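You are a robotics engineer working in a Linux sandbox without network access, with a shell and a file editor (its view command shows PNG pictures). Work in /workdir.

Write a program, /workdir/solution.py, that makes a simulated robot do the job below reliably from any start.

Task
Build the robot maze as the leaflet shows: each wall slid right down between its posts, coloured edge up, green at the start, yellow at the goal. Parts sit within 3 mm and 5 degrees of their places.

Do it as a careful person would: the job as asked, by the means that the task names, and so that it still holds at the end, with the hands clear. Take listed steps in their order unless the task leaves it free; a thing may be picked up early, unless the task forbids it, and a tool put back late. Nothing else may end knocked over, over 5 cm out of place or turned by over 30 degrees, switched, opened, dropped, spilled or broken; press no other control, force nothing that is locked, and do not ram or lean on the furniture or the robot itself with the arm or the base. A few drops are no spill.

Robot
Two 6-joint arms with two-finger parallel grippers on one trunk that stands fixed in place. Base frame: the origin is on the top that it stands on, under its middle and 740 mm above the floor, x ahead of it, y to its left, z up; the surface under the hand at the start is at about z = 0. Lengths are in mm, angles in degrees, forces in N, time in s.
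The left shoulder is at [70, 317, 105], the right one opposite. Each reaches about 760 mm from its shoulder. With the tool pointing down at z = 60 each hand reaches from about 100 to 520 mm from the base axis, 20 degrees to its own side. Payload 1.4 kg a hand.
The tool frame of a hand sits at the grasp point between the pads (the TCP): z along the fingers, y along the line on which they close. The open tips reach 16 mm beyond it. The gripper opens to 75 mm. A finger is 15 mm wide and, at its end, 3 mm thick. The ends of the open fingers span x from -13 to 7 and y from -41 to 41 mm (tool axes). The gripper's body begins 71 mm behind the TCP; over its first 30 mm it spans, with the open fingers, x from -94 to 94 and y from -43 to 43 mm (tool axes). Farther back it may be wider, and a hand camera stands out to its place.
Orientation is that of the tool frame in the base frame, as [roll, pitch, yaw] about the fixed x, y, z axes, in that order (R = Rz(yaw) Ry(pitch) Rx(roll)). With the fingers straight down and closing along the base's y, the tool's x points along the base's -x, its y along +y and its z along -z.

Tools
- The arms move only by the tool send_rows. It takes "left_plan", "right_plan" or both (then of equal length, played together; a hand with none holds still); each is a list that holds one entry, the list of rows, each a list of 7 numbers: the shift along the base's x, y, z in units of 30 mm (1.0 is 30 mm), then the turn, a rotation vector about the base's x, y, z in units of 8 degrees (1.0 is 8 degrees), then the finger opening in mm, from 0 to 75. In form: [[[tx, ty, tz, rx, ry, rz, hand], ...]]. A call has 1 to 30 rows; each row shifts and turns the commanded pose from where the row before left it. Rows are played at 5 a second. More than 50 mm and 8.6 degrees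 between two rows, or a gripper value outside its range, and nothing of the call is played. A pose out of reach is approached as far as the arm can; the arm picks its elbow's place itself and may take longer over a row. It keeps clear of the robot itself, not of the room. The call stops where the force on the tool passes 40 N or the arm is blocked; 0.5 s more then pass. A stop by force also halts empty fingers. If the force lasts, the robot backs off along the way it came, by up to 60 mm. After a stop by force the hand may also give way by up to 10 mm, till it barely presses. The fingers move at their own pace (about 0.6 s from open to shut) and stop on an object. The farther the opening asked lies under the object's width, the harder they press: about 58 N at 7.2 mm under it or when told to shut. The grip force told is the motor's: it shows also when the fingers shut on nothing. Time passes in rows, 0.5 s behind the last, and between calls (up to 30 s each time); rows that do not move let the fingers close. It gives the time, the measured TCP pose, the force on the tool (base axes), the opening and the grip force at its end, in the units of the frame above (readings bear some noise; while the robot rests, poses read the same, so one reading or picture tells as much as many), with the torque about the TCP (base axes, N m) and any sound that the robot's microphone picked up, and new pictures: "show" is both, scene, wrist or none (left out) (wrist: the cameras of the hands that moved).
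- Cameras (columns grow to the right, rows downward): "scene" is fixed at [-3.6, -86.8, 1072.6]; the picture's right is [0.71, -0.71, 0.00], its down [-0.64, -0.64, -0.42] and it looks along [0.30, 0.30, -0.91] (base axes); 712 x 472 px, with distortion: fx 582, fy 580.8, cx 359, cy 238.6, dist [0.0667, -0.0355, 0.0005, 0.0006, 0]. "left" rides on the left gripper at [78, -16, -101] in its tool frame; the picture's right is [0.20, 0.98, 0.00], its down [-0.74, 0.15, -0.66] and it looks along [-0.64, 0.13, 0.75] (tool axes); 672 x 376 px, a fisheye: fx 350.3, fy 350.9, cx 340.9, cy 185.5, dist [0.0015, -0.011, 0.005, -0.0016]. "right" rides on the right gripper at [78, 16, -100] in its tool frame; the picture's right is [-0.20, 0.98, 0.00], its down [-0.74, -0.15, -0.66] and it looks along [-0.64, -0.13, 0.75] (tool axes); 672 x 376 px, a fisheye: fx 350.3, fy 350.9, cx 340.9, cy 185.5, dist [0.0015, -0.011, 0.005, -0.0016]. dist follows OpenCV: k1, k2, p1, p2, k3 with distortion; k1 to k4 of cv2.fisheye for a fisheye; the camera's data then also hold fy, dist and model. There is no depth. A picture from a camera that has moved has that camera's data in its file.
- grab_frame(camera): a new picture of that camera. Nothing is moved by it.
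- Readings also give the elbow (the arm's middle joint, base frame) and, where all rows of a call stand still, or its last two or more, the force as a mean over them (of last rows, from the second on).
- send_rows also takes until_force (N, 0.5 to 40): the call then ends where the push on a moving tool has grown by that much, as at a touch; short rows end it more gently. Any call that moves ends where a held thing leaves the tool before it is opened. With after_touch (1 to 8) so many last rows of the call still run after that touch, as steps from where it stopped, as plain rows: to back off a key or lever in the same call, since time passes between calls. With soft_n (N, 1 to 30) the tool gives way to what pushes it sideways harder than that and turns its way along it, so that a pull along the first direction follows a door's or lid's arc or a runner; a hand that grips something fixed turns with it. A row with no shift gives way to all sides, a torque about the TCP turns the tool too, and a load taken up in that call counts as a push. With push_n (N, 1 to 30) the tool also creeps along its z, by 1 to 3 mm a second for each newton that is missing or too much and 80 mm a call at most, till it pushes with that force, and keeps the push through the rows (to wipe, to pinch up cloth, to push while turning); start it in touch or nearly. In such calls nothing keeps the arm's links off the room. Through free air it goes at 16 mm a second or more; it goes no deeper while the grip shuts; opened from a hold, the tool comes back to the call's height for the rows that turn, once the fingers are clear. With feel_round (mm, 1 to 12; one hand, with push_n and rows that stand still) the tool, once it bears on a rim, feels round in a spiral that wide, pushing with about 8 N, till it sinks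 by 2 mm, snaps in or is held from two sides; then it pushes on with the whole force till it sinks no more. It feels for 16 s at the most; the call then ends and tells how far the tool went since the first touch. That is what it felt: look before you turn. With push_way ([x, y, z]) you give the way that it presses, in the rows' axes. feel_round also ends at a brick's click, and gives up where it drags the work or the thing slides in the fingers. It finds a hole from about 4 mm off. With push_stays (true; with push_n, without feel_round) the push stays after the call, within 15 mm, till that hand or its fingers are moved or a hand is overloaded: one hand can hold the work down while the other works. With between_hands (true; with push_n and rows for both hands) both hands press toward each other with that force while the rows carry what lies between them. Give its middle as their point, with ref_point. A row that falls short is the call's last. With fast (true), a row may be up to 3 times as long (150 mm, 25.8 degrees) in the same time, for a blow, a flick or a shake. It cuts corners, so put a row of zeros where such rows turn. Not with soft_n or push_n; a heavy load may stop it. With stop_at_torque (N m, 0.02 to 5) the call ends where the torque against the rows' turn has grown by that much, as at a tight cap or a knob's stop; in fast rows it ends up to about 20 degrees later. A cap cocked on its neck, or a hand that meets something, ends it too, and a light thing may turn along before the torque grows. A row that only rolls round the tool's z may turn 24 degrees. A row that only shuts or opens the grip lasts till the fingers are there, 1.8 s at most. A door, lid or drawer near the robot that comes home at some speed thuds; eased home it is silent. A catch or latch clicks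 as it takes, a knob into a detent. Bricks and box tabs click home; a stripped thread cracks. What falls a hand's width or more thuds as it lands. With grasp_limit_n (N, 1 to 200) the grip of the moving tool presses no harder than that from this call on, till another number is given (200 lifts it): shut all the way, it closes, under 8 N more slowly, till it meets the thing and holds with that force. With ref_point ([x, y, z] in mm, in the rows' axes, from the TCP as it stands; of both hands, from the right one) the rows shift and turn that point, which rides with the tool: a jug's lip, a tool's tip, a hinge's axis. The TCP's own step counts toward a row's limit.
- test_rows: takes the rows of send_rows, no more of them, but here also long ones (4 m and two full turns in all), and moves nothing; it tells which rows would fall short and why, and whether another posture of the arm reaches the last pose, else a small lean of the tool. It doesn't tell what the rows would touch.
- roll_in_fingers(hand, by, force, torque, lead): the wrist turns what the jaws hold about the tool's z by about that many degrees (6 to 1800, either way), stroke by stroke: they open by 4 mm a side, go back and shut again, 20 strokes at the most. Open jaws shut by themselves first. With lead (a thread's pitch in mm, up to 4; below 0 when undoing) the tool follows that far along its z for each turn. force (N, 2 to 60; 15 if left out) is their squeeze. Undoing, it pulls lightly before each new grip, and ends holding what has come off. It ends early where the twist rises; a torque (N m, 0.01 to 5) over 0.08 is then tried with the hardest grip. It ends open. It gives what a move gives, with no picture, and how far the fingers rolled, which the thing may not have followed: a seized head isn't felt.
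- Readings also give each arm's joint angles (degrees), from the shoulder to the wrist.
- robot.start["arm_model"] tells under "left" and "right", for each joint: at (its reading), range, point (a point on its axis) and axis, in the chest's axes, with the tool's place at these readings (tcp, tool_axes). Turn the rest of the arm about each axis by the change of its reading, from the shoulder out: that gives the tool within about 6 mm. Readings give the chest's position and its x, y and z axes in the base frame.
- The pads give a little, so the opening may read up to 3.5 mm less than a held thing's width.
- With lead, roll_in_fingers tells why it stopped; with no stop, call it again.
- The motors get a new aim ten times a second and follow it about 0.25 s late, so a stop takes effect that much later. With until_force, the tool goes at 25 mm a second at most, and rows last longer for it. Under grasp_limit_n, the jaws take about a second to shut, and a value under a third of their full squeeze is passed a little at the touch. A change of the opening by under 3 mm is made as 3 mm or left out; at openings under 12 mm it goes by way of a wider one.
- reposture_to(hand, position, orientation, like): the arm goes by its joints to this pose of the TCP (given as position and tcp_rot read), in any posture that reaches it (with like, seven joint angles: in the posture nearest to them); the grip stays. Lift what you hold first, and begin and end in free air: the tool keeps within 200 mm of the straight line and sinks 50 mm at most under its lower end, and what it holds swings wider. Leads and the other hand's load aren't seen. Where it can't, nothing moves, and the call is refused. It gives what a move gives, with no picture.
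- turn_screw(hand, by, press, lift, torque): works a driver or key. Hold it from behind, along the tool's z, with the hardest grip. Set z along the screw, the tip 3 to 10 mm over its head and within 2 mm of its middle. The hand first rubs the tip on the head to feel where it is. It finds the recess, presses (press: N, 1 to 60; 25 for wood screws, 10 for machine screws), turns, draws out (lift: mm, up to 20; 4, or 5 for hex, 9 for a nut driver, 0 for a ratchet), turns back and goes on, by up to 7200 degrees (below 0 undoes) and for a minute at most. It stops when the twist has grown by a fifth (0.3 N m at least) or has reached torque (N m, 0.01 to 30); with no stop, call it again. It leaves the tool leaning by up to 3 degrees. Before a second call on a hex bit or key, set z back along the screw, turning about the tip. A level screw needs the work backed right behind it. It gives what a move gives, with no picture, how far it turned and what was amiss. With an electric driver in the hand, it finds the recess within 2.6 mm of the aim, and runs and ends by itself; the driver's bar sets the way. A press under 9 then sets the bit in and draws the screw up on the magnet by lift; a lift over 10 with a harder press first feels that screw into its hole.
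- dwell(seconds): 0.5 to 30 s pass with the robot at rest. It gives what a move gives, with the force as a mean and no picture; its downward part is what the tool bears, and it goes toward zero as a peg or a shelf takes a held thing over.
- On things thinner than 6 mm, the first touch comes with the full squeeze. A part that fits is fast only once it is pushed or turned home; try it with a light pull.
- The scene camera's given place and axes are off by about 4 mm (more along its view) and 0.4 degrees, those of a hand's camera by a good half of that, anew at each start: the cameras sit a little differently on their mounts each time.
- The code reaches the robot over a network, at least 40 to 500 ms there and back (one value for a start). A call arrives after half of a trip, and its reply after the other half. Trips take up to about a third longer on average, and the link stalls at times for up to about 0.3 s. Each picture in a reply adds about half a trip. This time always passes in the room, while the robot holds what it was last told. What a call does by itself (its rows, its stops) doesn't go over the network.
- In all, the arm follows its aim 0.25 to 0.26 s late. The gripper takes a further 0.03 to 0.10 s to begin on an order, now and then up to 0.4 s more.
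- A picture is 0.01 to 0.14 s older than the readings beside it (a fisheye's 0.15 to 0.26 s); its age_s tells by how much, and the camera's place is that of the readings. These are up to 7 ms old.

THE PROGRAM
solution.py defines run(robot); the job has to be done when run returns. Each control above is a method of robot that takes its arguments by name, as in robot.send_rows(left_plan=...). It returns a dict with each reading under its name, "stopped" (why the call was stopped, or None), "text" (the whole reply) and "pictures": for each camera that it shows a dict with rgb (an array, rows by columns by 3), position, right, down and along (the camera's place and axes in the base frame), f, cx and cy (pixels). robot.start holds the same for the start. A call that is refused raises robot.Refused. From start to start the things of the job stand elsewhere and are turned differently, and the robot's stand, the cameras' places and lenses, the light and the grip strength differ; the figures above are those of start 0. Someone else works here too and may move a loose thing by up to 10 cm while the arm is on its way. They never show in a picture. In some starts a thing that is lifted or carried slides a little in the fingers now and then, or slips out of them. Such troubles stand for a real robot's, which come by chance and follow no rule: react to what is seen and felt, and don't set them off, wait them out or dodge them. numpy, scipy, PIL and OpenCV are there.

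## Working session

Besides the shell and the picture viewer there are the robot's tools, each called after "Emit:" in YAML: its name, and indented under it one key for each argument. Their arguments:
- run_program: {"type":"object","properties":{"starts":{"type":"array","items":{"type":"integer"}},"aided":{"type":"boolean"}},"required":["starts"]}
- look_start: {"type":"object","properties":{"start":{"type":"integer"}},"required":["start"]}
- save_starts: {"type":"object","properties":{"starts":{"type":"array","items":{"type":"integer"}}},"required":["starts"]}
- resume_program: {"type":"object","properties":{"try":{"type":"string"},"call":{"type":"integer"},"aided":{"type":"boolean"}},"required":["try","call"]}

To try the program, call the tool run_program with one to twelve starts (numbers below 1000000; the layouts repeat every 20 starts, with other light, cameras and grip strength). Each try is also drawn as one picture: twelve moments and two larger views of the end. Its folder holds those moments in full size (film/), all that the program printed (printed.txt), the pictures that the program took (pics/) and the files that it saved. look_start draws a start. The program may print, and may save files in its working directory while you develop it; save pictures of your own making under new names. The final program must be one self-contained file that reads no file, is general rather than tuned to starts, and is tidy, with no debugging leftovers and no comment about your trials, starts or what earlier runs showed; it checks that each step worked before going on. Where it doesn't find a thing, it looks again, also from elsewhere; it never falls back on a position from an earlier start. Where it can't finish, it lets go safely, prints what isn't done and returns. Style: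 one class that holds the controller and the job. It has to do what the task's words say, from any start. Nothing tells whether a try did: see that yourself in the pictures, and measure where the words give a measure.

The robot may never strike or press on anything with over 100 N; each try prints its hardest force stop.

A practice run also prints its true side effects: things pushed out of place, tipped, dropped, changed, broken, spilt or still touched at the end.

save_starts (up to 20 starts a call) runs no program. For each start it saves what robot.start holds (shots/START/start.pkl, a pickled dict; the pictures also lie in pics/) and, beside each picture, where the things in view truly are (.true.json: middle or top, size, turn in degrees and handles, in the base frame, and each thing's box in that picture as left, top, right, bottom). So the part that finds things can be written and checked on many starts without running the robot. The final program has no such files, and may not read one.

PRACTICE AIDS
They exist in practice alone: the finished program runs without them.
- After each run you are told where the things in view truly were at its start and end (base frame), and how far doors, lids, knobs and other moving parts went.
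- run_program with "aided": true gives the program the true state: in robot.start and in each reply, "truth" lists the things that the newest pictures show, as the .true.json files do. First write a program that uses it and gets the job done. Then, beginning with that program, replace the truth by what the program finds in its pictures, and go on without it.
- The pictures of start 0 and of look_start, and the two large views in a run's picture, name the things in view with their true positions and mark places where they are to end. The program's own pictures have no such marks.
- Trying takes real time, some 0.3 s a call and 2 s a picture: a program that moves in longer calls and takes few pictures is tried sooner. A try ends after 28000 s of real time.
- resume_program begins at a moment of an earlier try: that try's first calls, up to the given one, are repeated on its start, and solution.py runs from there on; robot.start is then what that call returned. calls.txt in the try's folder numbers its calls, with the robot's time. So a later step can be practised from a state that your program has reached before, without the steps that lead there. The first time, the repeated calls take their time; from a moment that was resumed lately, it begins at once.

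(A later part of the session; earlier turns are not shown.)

View /workdir/tmp/a.png

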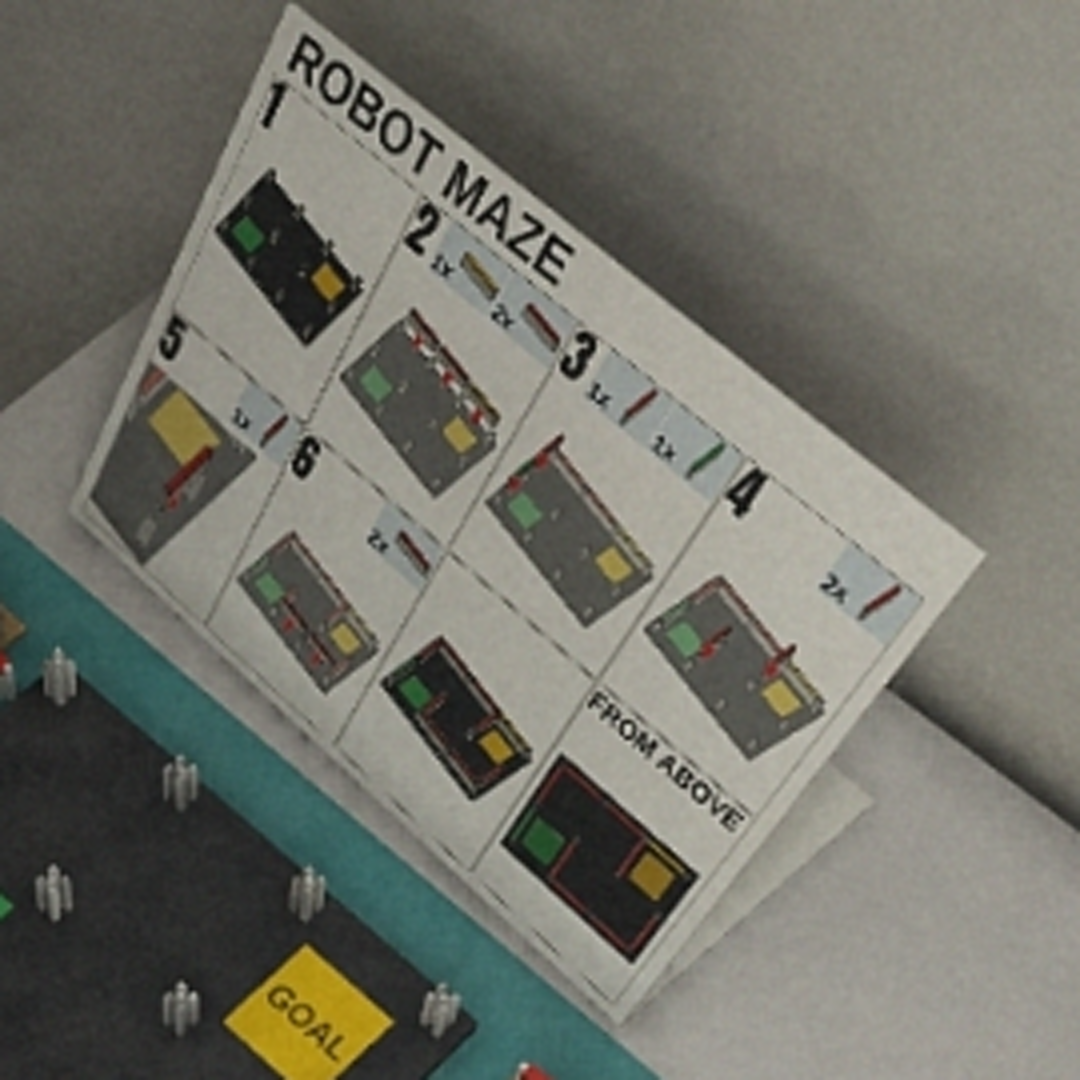

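View /workdir/tmp/b.png

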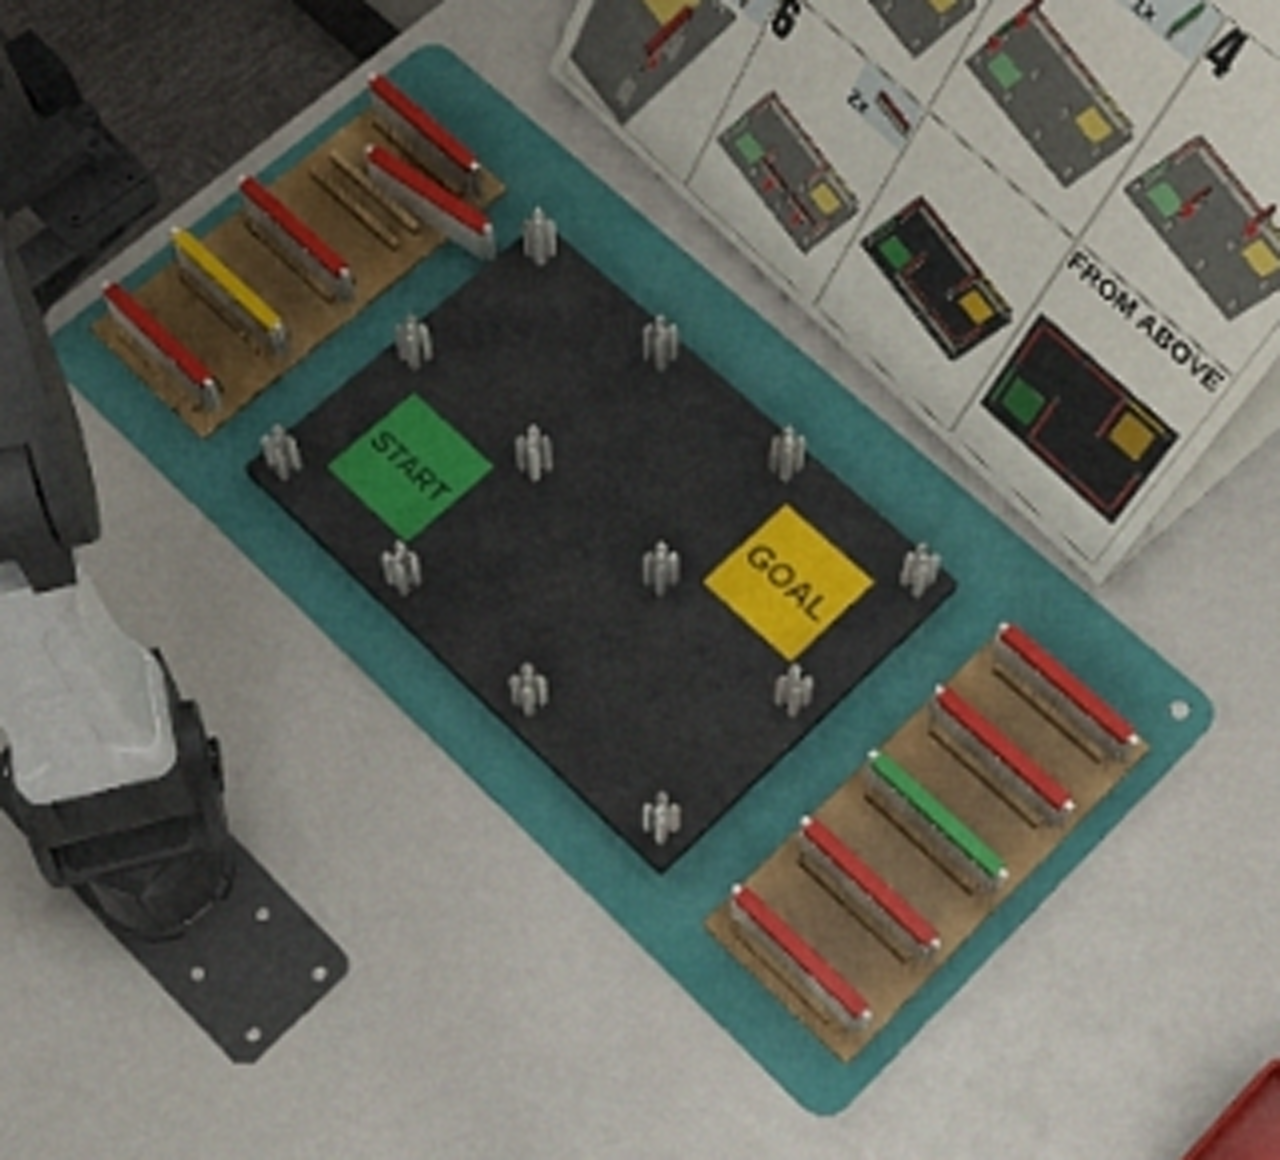

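View /workdir/tmp/m0.png

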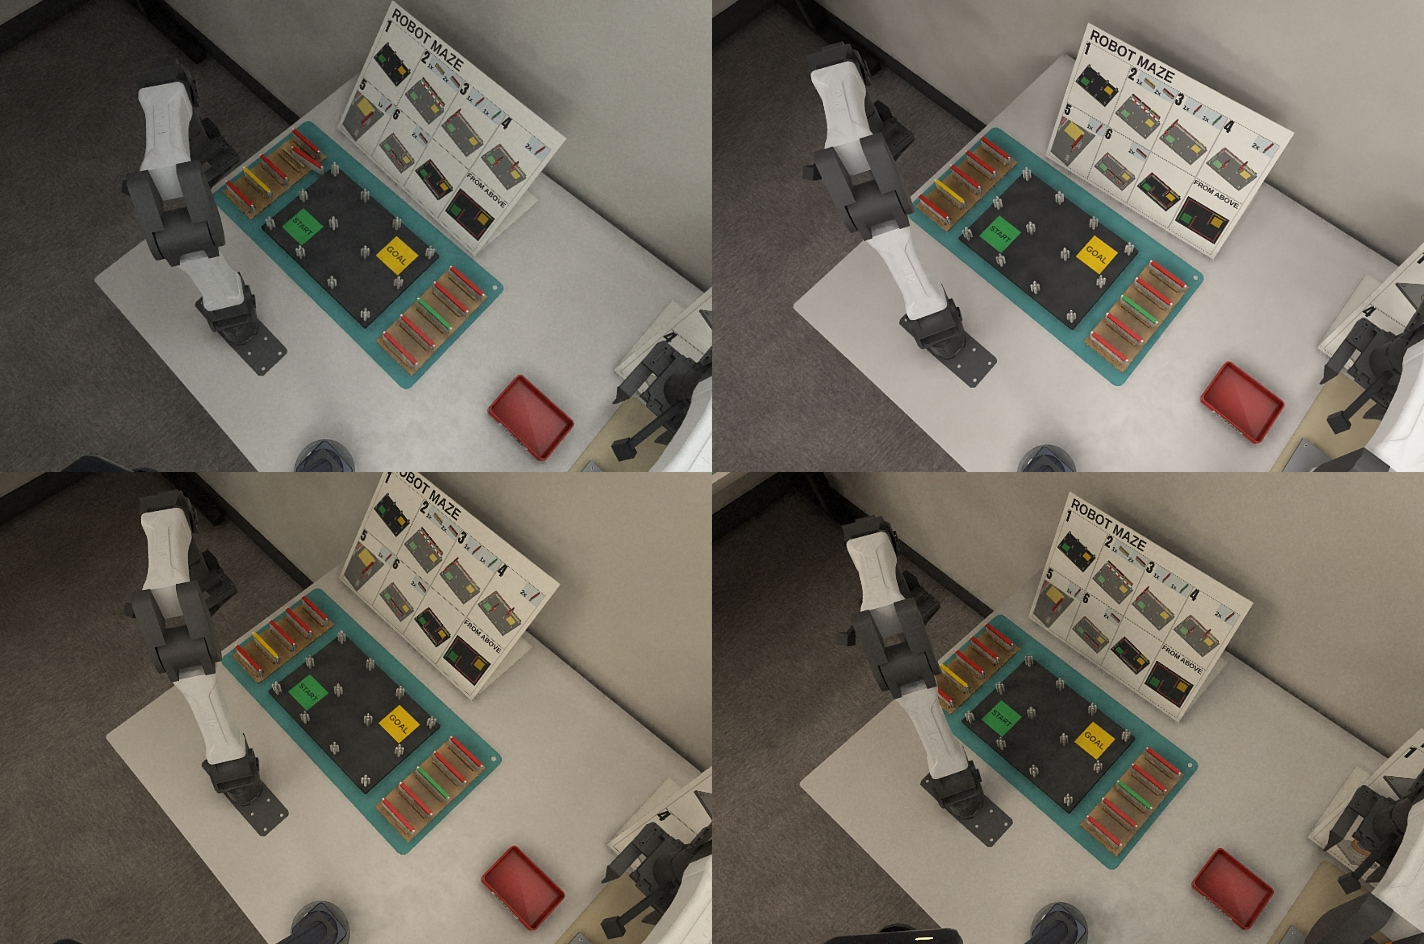

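View /workdir/tmp/m4.png

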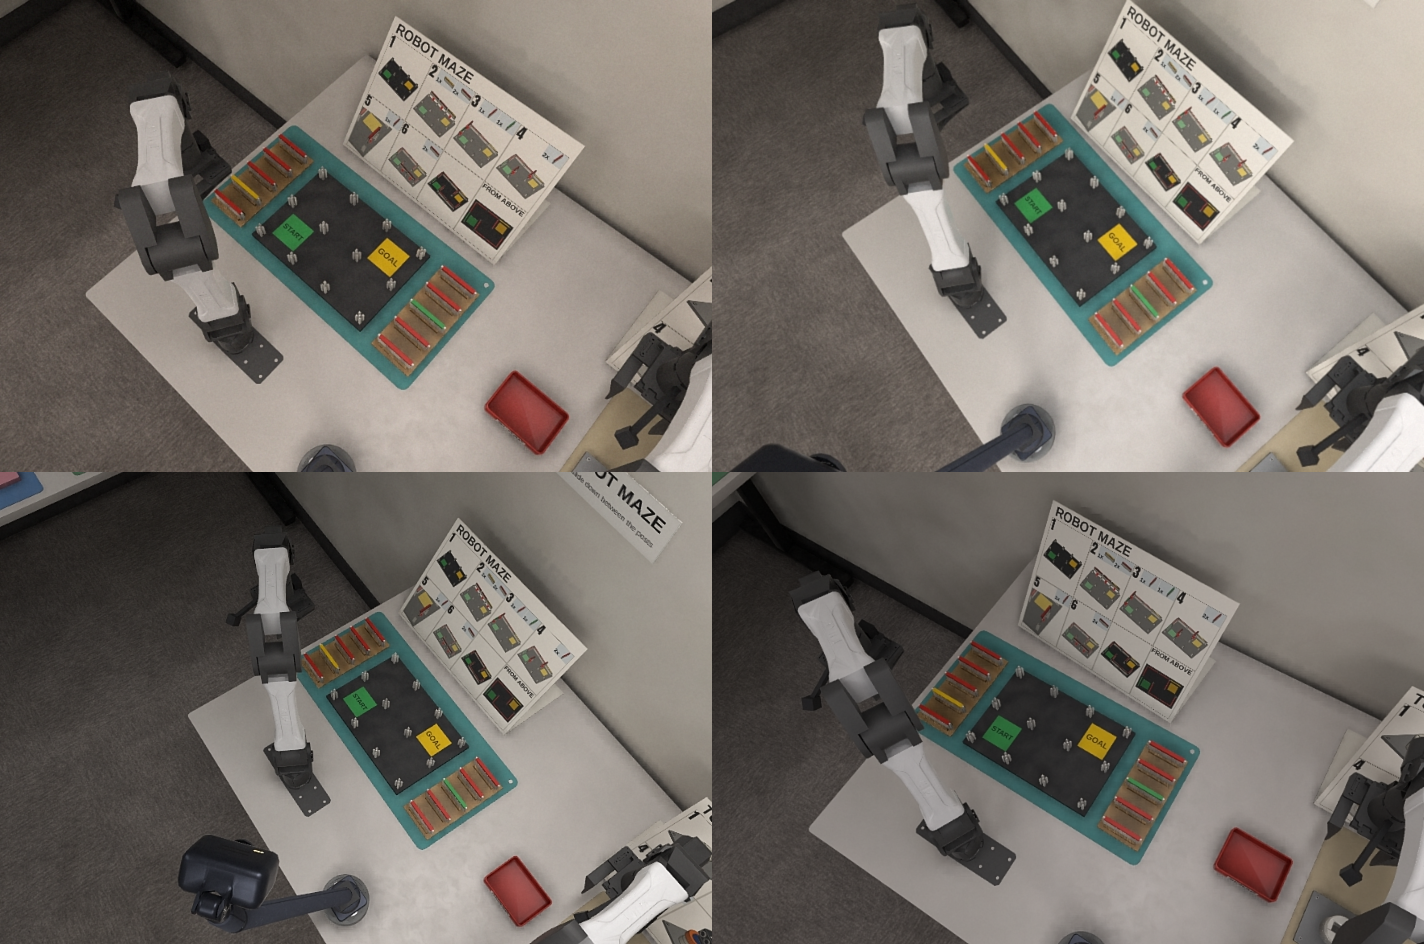

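View /workdir/tmp/m8.png

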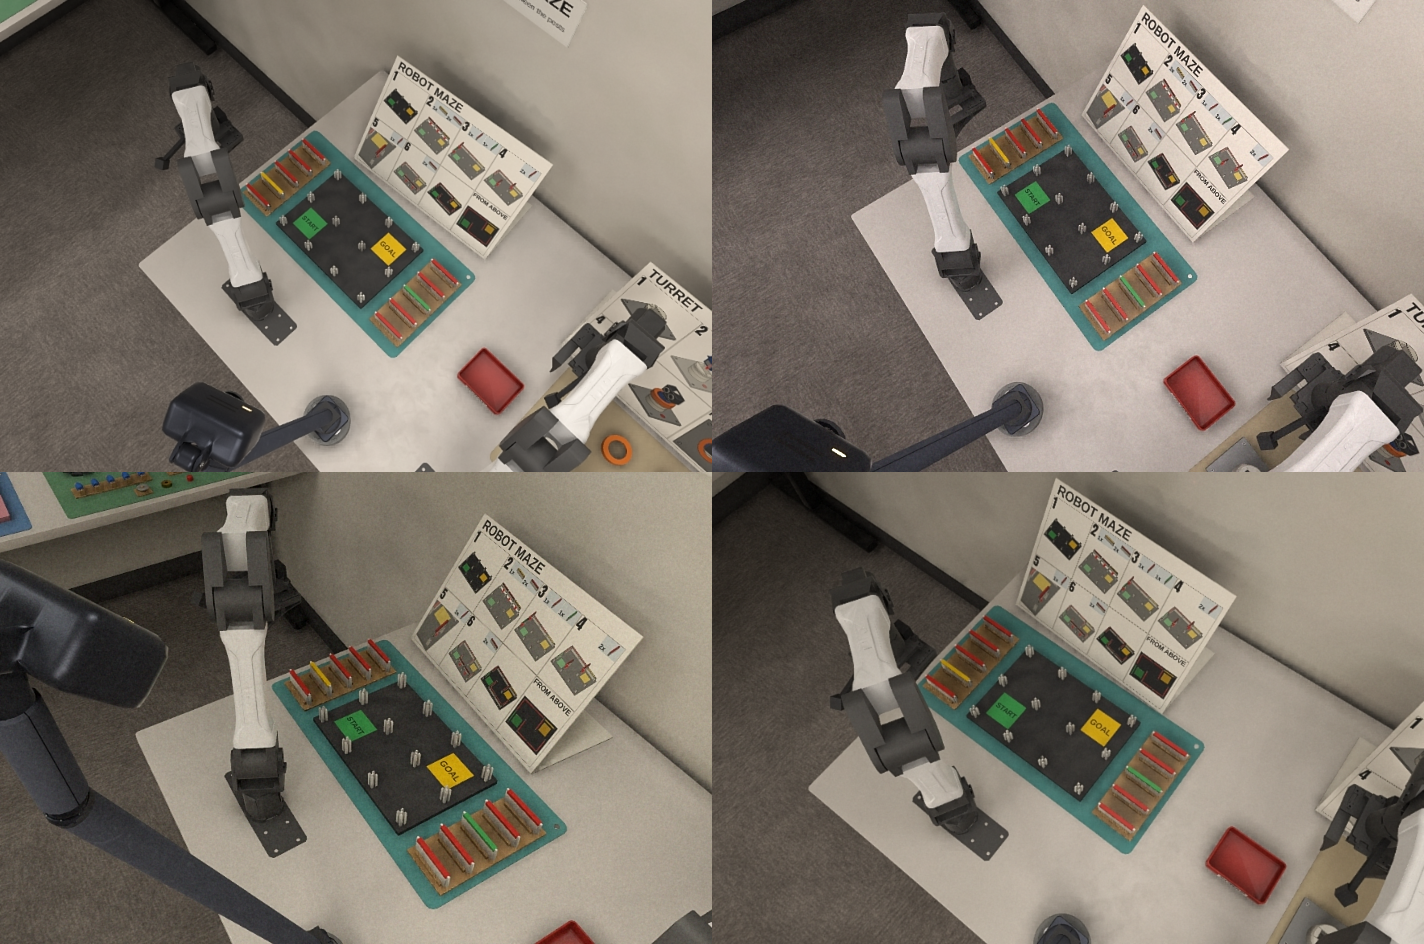

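View /workdir/tmp/m12.png

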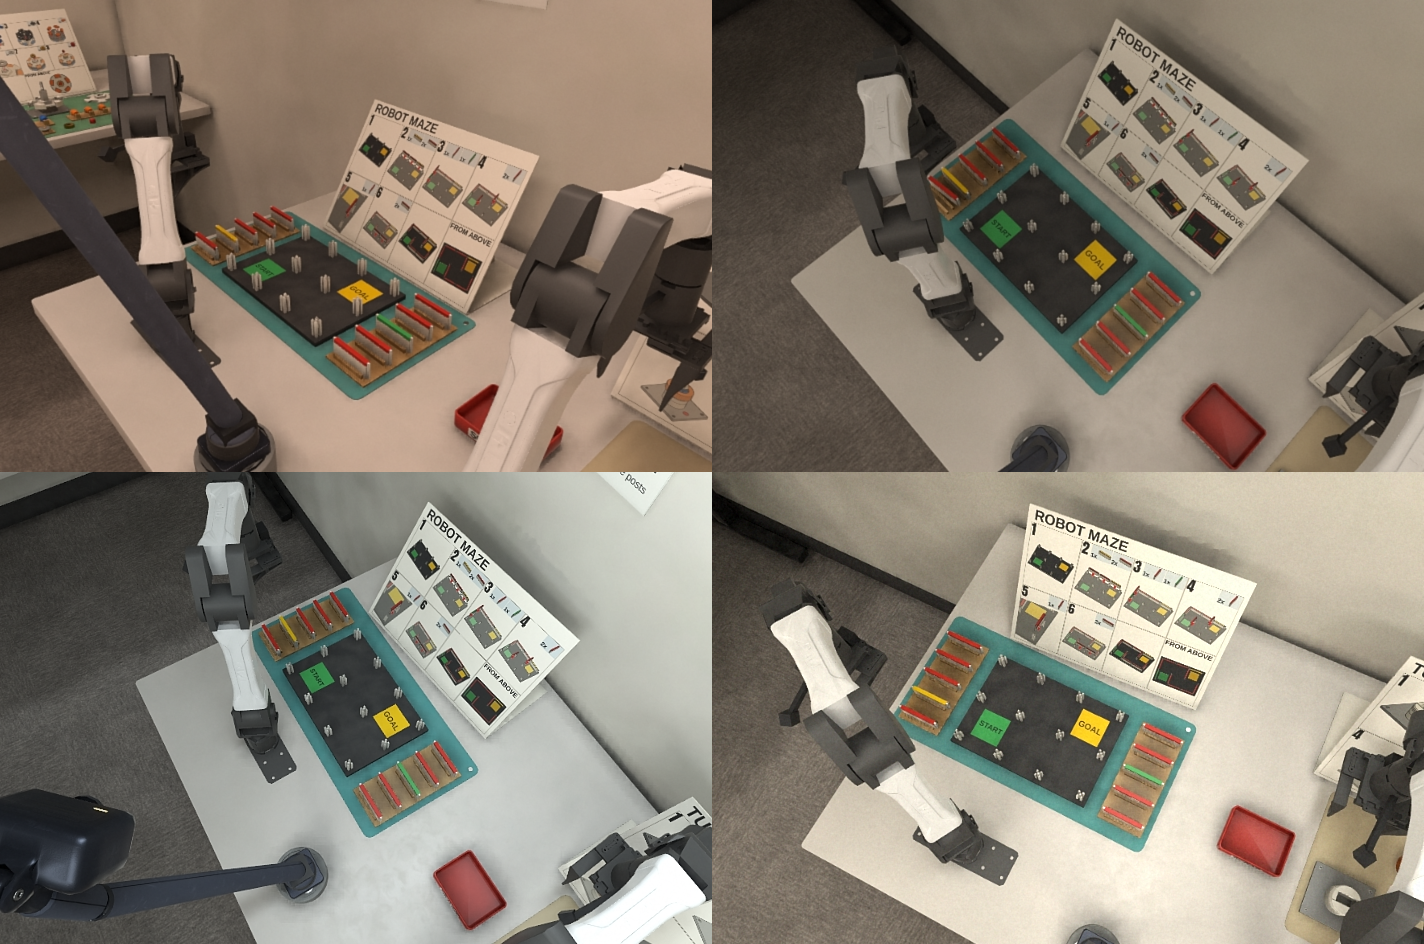

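View /workdir/tmp/m16.png

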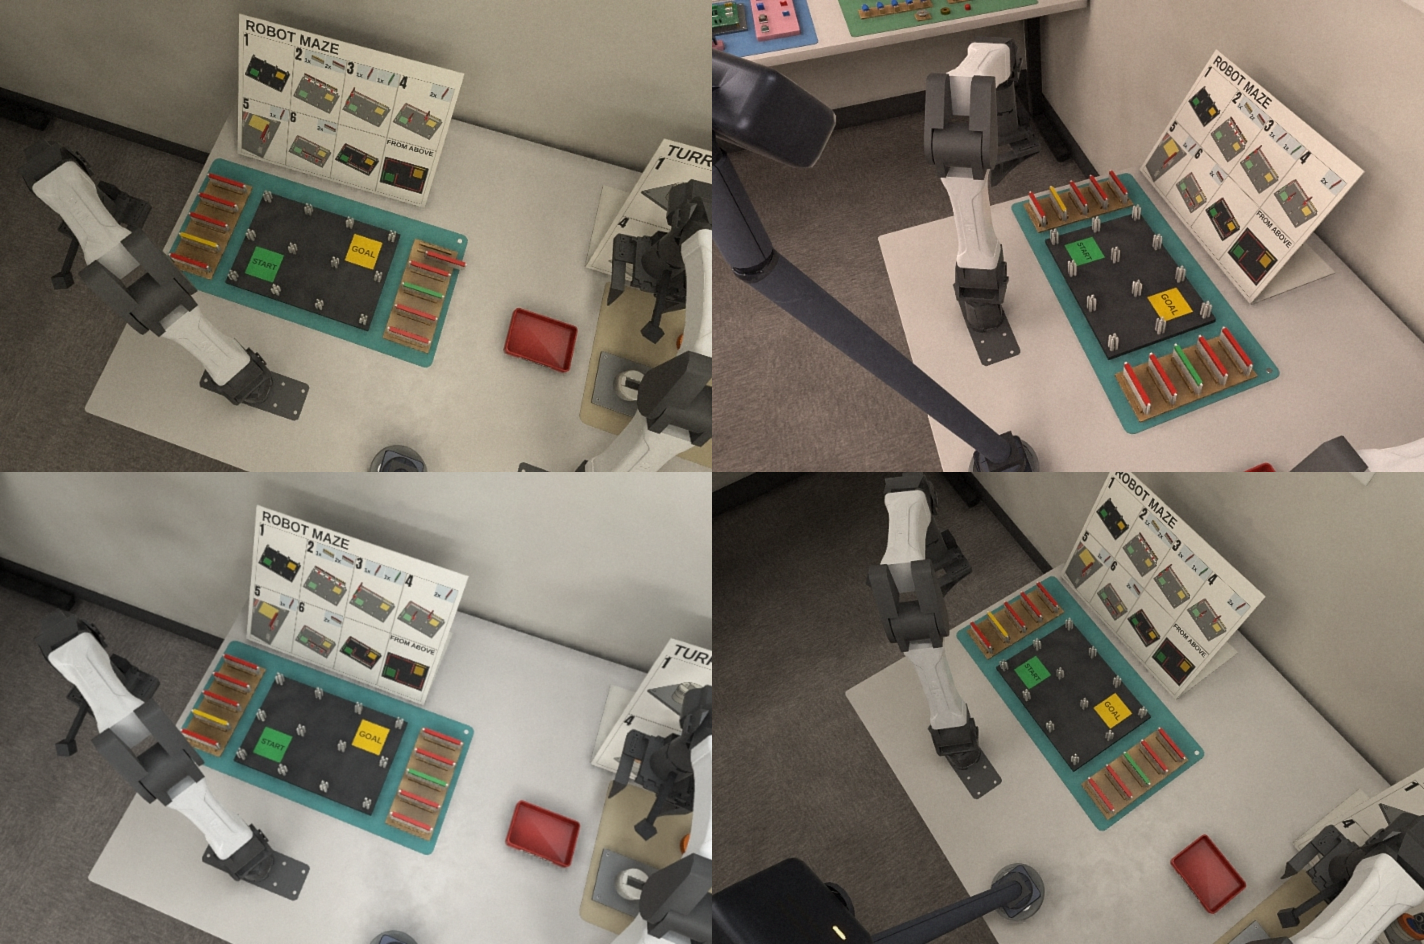

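Emit:
look_start:
  start: 16

```text
time: 0.0
left_position: [190.1, 627.7, 111.9]
left_tcp_rot: [179.5, -0.1, -179.8]
left_force: [0.1, 0.4, 0.3]
left_torque: [-0.01, 0.01, 0.01]
left_opening: 75.0
left_gripper_force: 0.0
left_joint angles: [-61.9, 21.6, 0.0, 81.8, 76.2, 90.3, -61.7]
left_elbow: [115.0, 403.1, 351.1]
right_position: [398.2, -296.0, 123.7]
right_tcp_rot: [179.7, -0.8, 179.6]
right_force: [0.0, 0.4, 0.6]
right_torque: [-0.02, -0.01, 0.0]
right_opening: 75.0
right_gripper_force: 0.0
right_joint angles: [0.4, 25.6, 0.0, 73.6, 81.6, 89.7, 0.8]
right_elbow: [193.9, -299.0, 343.0]
chest position: [-0.0, 0.1, 104.9]
chest axes: [[1.0, 0.0, 0.0], [0.0, 1.0, 0.0], [0.0, 0.0, 1.0]]
pictures: runs/002_start16/pics/000_scene.png, runs/002_start16/pics/000_right.png, runs/002_start16/pics/000_left.png
```

View /workdir/runs/002_start16/pics/000_scene.png

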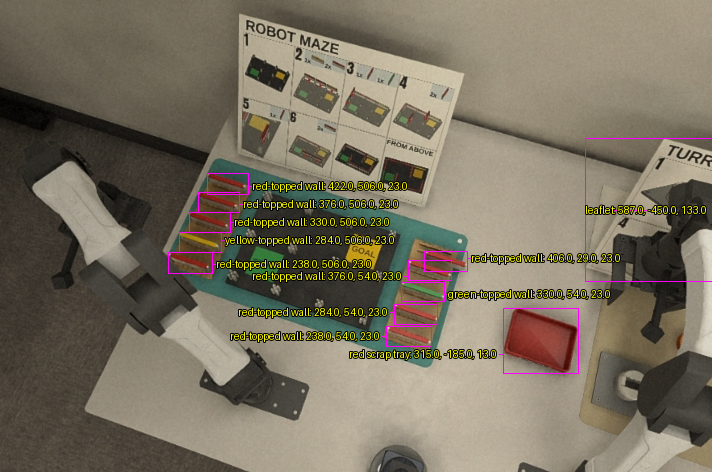

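```bash
cd /workdir; python3 -c "
import cv2, numpy as np, pickle
for i in [18,16]:
    im=cv2.imread(f'shots/{i}/pics/000_scene.png')
    x0,y0=(240,25) if i==18 else (225,5)
    cv2.imwrite(f'tmp/a{i}.png',cv2.resize(im[y0:y0+215,x0:x0+250],None,fx=5,fy=5,interpolation=cv2.INTER_LANCZOS4))
for i in range(20):
    d=pickle.load(open(f'shots/{i}/start.pkl','rb'))
    print(i,[(c,p['f'],p['cx'],p['cy'],p['dist'].tolist()) for c,p in d['pictures'].items() if c!='right'])
"
```

```text
0 [('scene', 582.0, 359.0, 238.6, [0.0667, -0.0355, 0.0005, 0.0006, 0.0]), ('left', 350.3, 340.9, 185.5, [0.0015, -0.011, 0.005, -0.0016])]
1 [('scene', 574.9, 359.0, 238.6, [0.0667, -0.0355, 0.0005, 0.0006, 0.0]), ('left', 350.3, 340.9, 185.5, [0.0015, -0.011, 0.005, -0.0016])]
2 [('scene', 557.8, 359.0, 238.6, [0.0667, -0.0355, 0.0005, 0.0006, 0.0]), ('left', 350.3, 340.9, 185.5, [0.0015, -0.011, 0.005, -0.0016])]
3 [('scene', 564.9, 359.0, 238.6, [0.0667, -0.0355, 0.0005, 0.0006, 0.0]), ('left', 350.3, 340.9, 185.5, [0.0015, -0.011, 0.005, -0.0016])]
4 [('scene', 577.5, 359.0, 238.6, [0.0667, -0.0355, 0.0005, 0.0006, 0.0]), ('left', 350.3, 340.9, 185.5, [0.0015, -0.011, 0.005, -0.0016])]
5 [('scene', 533.9, 359.0, 238.6, [0.0667, -0.0355, 0.0005, 0.0006, 0.0]), ('left', 350.3, 340.9, 185.5, [0.0015, -0.011, 0.005, -0.0016])]
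6 [('scene', 628.0, 359.0, 238.6, [0.0667, -0.0355, 0.0005, 0.0006, 0.0]), ('left', 350.3, 340.9, 185.5, [0.0015, -0.011, 0.005, -0.0016])]
7 [('scene', 546.5, 359.0, 238.6, [0.0667, -0.0355, 0.0005, 0.0006, 0.0]), ('left', 350.3, 340.9, 185.5, [0.0015, -0.011, 0.005, -0.0016])]
8 [('scene', 628.0, 359.0, 238.6, [0.0667, -0.0355, 0.0005, 0.0006, 0.0]), ('left', 350.3, 340.9, 185.5, [0.0015, -0.011, 0.005, -0.0016])]
9 [('scene', 502.3, 359.0, 238.6, [0.0667, -0.0355, 0.0005, 0.0006, 0.0]), ('left', 350.3, 340.9, 185.5, [0.0015, -0.011, 0.005, -0.0016])]
10 [('scene', 628.0, 359.0, 238.6, [0.0667, -0.0355, 0.0005, 0.0006, 0.0]), ('left', 350.3, 340.9, 185.5, [0.0015, -0.011, 0.005, -0.0016])]
11 [('scene', 561.7, 359.0, 238.6, [0.0667, -0.0355, 0.0005, 0.0006, 0.0]), ('left', 350.3, 340.9, 185.5, [0.0015, -0.011, 0.005, -0.0016])]
12 [('scene', 610.4, 359.0, 238.6, [0.0667, -0.0355, 0.0005, 0.0006, 0.0]), ('left', 350.3, 340.9, 185.5, [0.0015, -0.011, 0.005, -0.0016])]
13 [('scene', 573.9, 359.0, 238.6, [0.0667, -0.0355, 0.0005, 0.0006, 0.0]), ('left', 350.3, 340.9, 185.5, [0.0015, -0.011, 0.005, -0.0016])]
14 [('scene', 517.5, 359.0, 238.6, [0.0667, -0.0355, 0.0005, 0.0006, 0.0]), ('left', 350.3, 340.9, 185.5, [0.0015, -0.011, 0.005, -0.0016])]
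15 [('scene', 567.6, 359.0, 238.6, [0.0667, -0.0355, 0.0005, 0.0006, 0.0]), ('left', 350.3, 340.9, 185.5, [0.0015, -0.011, 0.005, -0.0016])]
16 [('scene', 567.1, 359.0, 238.6, [0.0667, -0.0355, 0.0005, 0.0006, 0.0]), ('left', 350.3, 340.9, 185.5, [0.0015, -0.011, 0.005, -0.0016])]
17 [('scene', 628.0, 359.0, 238.6, [0.0667, -0.0355, 0.0005, 0.0006, 0.0]), ('left', 350.3, 340.9, 185.5, [0.0015, -0.011, 0.005, -0.0016])]
18 [('scene', 563.3, 359.0, 238.6, [0.0667, -0.0355, 0.0005, 0.0006, 0.0]), ('left', 350.3, 340.9, 185.5, [0.0015, -0.011, 0.005, -0.0016])]
19 [('scene', 521.3, 359.0, 238.6, [0.0667, -0.0355, 0.0005, 0.0006, 0.0]), ('left', 350.3, 340.9, 185.5, [0.0015, -0.011, 0.005, -0.0016])]
```

View /workdir/tmp/a16.png

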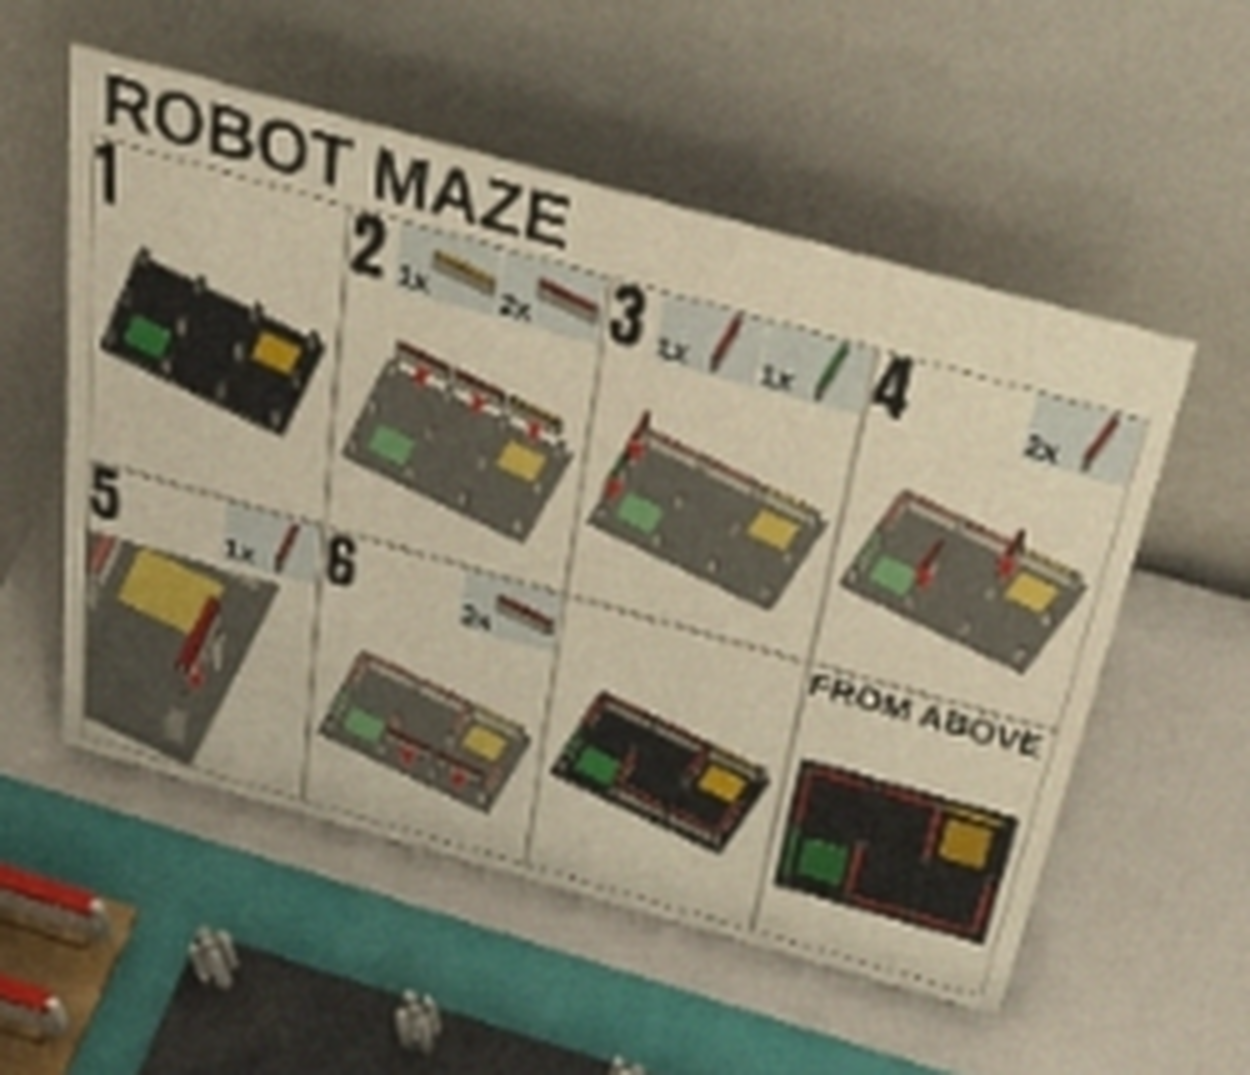

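```bash
cd /workdir; cat > solution.py <<'EOF'
import numpy as np, pickle, os, sys
from scipy.spatial.transform import Rotation as Rot

def pose(r):
    return np.array(r['left_position']), Rot.from_euler('xyz', r['left_tcp_rot'], degrees=True)

def down(yaw, pitch=0):
    return Rot.from_euler('z', yaw, degrees=True)*Rot.from_euler('y', pitch, degrees=True)*Rot.from_euler('xyz',[180,0,180],degrees=True)

def run(robot):
    print(os.getcwd(), sys.version, [a for a in dir(robot) if not a.startswith('_')])
    log=[]
    p,R=pose(robot.start)
    st={'p':p,'R':R}
    def go(p,R,g=75,show='wrist',speed=30):
        p=np.array(p,float)
        d=p-st['p']; w=np.degrees((R*st['R'].inv()).as_rotvec())
        n=int(max(1,np.ceil(np.linalg.norm(d)/speed),np.ceil(np.linalg.norm(w)/8)))
        rows=[list(d/n/30)+list(w/n/8)+[g]]*n+[[0]*6+[g]]*2
        r=robot.send_rows(left_plan=[rows],show=show)
        st['p'],st['R']=p,R
        q,Q=pose(r)
        print('t',r['time'],'cmd',p,'err',np.round(q-p,1),np.round(np.degrees((Q*R.inv()).as_rotvec()),1),r['left_force'],r['left_joint angles'],r['stopped'])
        log.append(dict(r))
        return r
    go(p+[0,0,30],R)
    r=go([300,330,160],down(0),show='both')
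    print(r['text']); print(r.keys())
    go([330,280,110],down(0))
    go([330,325,70],down(0))
    go([290,325,62],down(0))
    go([290,325,70],down(0),g=8)
    go([330,280,90],down(90),g=8)
    go([330,280,70],down(90),g=30)
    go([330,400,90],down(0),g=75)
    go([290,506,75],down(0),g=75)
    go([330,500,75],down(-90),g=75,show='both')
    go([330,450,75],down(-90),g=30)
    go([330,280,100],down(-90),g=30)
    go([330,54,100],down(-90),g=30,show='both')
    go([330,54,100],down(0),g=75)
    go([330,54,100],down(90),g=30)
    pickle.dump(log,open('log.pkl','wb'))
EOF
```

```text
(no output)
```

Emit:
run_program:
  starts: [1]
  aided: true

```text
start 1: the program ran to its end; ended at 44 s after 16 calls; force stops 0; side effects: none; picture: runs/003_start1/film.png
truly, at the start (base frame, mm): red-topped wall middle [238.0, 506.0, 23.0], turned -90.0 degrees; red-topped wall middle [284.0, 54.0, 23.0], turned -90.0 degrees; red-topped wall middle [330.0, 506.0, 23.0], turned -90.0 degrees; red-topped wall middle [376.0, 54.0, 23.0], turned -90.0 degrees; yellow-topped wall middle [284.0, 506.0, 23.0], turned -90.0 degrees; green-topped wall middle [330.0, 54.0, 23.0], turned -90.0 degrees; red-topped wall middle [376.0, 506.0, 23.0], turned -90.0 degrees; red-topped wall middle [422.0, 506.0, 23.0], turned -90.0 degrees; red-topped wall middle [238.0, 54.0, 23.0], turned -90.0 degrees; red-topped wall middle [422.0, 54.0, 23.0], turned -90.0 degrees; red scrap tray middle [315.0, -185.0, 13.0], turned -90.0 degrees; new servo middle [275.0, -470.0, 24.0], turned -82.0 degrees; leaflet middle [587.0, -450.0, 133.0], turned -90.0 degrees; burnt servo middle [405.0, -565.0, 24.0], turned -102.0 degrees; scanner head middle [284.0, -565.0,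 19.0], turned -75.0 degrees
truly, at the end (base frame, mm): red-topped wall middle [238.0, 506.0, 23.0], turned -90.0 degrees; red-topped wall middle [284.0, 54.0, 23.0], turned -90.0 degrees; red-topped wall middle [330.0, 506.0, 23.0], turned -90.0 degrees; red-topped wall middle [376.0, 54.0, 23.0], turned -90.0 degrees; yellow-topped wall middle [284.0, 506.0, 23.0], turned -90.0 degrees; green-topped wall middle [330.0, 54.0, 23.0], turned -90.0 degrees; red-topped wall middle [376.0, 506.0, 23.0], turned -90.0 degrees; red-topped wall middle [422.0, 506.0, 23.0], turned -90.0 degrees; red-topped wall middle [238.0, 54.0, 23.0], turned -90.0 degrees; red-topped wall middle [422.0, 54.0, 23.0], turned -90.0 degrees; red scrap tray middle [315.0, -185.0, 13.0], turned -90.0 degrees; new servo middle [275.0, -470.0, 24.0], turned -82.0 degrees; leaflet middle [587.0, -450.0, 133.0], turned -90.0 degrees; burnt servo middle [405.0, -565.0, 24.0], turned -102.0 degrees; leaflet middle [599.0, 222.0, 133.0], turned -86.0 degrees; scanner head middle [284.0, -565.0, 19.0], turned -75.0 degrees
.5, 82.0, 89.6, 0.4]
right_elbow: [193.9, -298.9, 343.1]
left joints allow a turn about the tool's z of: [110.0, -130.0]
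chest position: [0.0, -0.1, 104.9]
chest axes: [[1.0, 0.0, 0.0], [0.0, 1.0, 0.0], [0.0, 0.0, 1.0]]
dict_keys(['stopped', 'text', 'time', 'left_position', 'left_tcp_rot', 'left_force', 'left_mean force', 'left_torque', 'left_opening', 'left_gripper_force', 'left_joint angles', 'left_elbow', 'right_position', 'right_tcp_rot', 'right_force', 'right_mean force', 'right_torque', 'right_opening', 'right_gripper_force', 'right_joint angles', 'right_elbow', "left joints allow a turn about the tool's z of", 'chest position', 'chest axes', 'truth', 'pictures'])
t 7.2 cmd [330. 280. 110.] err [ 0.  -0.3  4.1] [-0.5 -0.4 -0.2] [-1.0, 0.8, 1.8] [3.5, 8.9, 0.0, 97.4, 73.3, 89.5, 3.3] None
t 9.2 cmd [330. 325.  70.] err [ 1. -2.  4.] [-0.3 -0.6 -0. ] [-0.4, -1.6, 0.6] [-4.4, 10.1, 0.0, 105.1, 64.2, 89.7, -4.4] None
t 11.1 cmd [290. 325.  62.] err [ 1.6 -1.7 -0.4] [-0.4  0.5  0.1] [3.6, -0.6, 1.0] [-5.0, 3.3, 0.0, 115.8, 61.3, 89.7, -4.9] None
t 12.7 cmd [290. 325.  70.] err [-1.9 -2.1 -5.4] [-0.4  1.1  0.1] [-0.9, -1.4, -2.3] [-5.0, 3.0, 0.0, 115.6, 62.5, 89.7, -4.9] None
t 16.6 cmd [330. 280.  90.] err [1.6 1.  0.5] [-0.1 -0.3 -0.3] [1.3, 1.0, -0.4] [-5.4, 0.6, 0.0, 111.9, 67.2, 89.8, 84.4] None
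t 18.2 cmd [330. 280.  70.] err [-0.6 -0.1  4.2] [-0.1 -0.4  0.1] [0.7, 1.2, 1.7] [-5.1, 0.6, 0.0, 115.6, 63.4, 89.9, 84.9] None
t 22.1 cmd [330. 400.  90.] err [-1.5 -1.7  0.3] [ 0.3 -0.3  0.3] [-3.7, -2.3, -2.3] [-17.4, 12.2, 0.0, 98.9, 68.6, 90.2, -17.1] None
t 24.3 cmd [290. 506.  75.] err [-4.8 -4.1  0.2] [0.2 0.7 0.3] [-3.5, -3.1, -1.9] [-36.6, 15.4, 0.0, 98.5, 66.5, 90.5, -36.3] None
t 28.2 cmd [330. 500.  75.] err [-2.8  0.8 -1.5] [0.1 0.5 2.6] [3.7, 3.6, 0.6] [-30.1, 10.0, 0.0, 105.4, 64.9, 90.3, -117.5] None
t 30.2 cmd [330. 450.  75.] err [-2.1  1.2  0. ] [-0.   0.3  1.8] [4.1, 2.7, 2.3] [-21.7, 5.2, 0.0, 110.6, 64.5, 90.1, -109.9] None
t 32.9 cmd [330. 280. 100.] err [-1.7  0.1 -0.6] [-0.6 -0.2  1.7] [-3.7, 1.4, -3.7] [13.0, 1.1, 0.0, 109.2, 69.4, 89.5, -75.3] None
t 35.9 cmd [330.  54. 100.] err [-1.9 -1.6  1. ] [-0.9  0.3  1.7] [-3.7, 5.3, -2.4] [46.9, 27.7, 0.0, 75.3, 76.5, 89.2, -41.4] None
t 40.8 cmd [330.  54. 100.] err [-2.2 -1.7 -1.9] [0.4 0.7 1.5] [3.4, -2.7, 1.6] [38.3, 29.1, 0.0, 74.1, 77.5, 89.9, 39.7] None
t 44.0 cmd [330.  54. 100.] err [-0.4  1.5 -1.4] [ 0.4  0.8 -8.8] [4.5, -3.1, 1.6] [36.0, 16.2, 0.0, 91.9, 72.7, 89.9, 117.2] None
```

```bash
cd /workdir/runs/003_start1; ls . pics film; head -12 printed.txt; cat calls.txt | cut -c1-200
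```

```text
.:
calls.txt
film
film.png
log.pkl
pics
printed.txt
solution.py

film:
00_0s.png
01_5s.png
02_5s.png
03_11s.png
04_17s.png
05_22s.png
06_22s.png
07_28s.png
08_36s.png
09_44s.png
10_44s.png
11_44s.png

pics:
000_left.json
000_left.png
000_right.json
000_right.png
000_scene.json
000_scene.png
001_left.json
001_left.png
002_left.json
002_left.png
002_scene.json
002_scene.png
003_left.json
003_left.png
004_left.json
004_left.png
005_left.json
005_left.png
007_left.json
007_left.png
008_left.json
008_left.png
010_left.json
010_left.png
011_left.json
011_left.png
013_left.json
013_left.png
014_left.json
014_left.png
014_scene.json
014_scene.png
015_left.json
015_left.png
016_left.json
016_left.png
017_left.json
017_left.png
017_scene.json
017_scene.png
018_left.json
018_left.png
019_left.json
019_left.png
/workdir/runs/003_start1 3.13.15 (main, Aug  5 2026, 12:25:43) [GCC 15.3.0] ['Refused', 'start']
t 1.3 cmd [189.6 628.5 149.6] err [-0.4 -0.8  0.1] [ 0.4 -0.2  0.1] [-2.1, -6.0, -3.6] [-61.9, 21.7, 0.0, 73.1, 84.2, 90.6, -61.6] None
t 5.0 cmd [300. 330. 160.] err [-1.5  2.2 -1.5] [-0.3 -0.2 -0.3] [-4.7, 0.7, -2.8] [-6.6, 2.9, 0.0, 94.0, 83.0, 89.7, -6.9] None
time: 5.0
left_position: [298.5, 332.2, 158.5]
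left_tcp_rot: [-179.7, 0.2, 179.7]
left_force: [-4.7, 0.7, -2.8]
left_mean force: [-4.84, -0.34, -3.41]
left_torque: [-0.05, -0.12, -0.05]
left_opening: 74.9
left_gripper_force: 0.1
left_joint angles: [-6.6, 2.9, 0.0, 94.0, 83.0, 89.7, -6.9]
1 1.3 s send_rows
2 5.0 s send_rows
3 7.2 s send_rows
4 9.2 s send_rows
5 11.1 s send_rows
6 12.7 s send_rows
7 16.6 s send_rows
8 18.2 s send_rows
9 22.1 s send_rows
10 24.3 s send_rows
11 28.2 s send_rows
12 30.2 s send_rows
13 32.9 s send_rows
14 35.9 s send_rows
15 40.8 s send_rows
16 44.0 s send_rows
```

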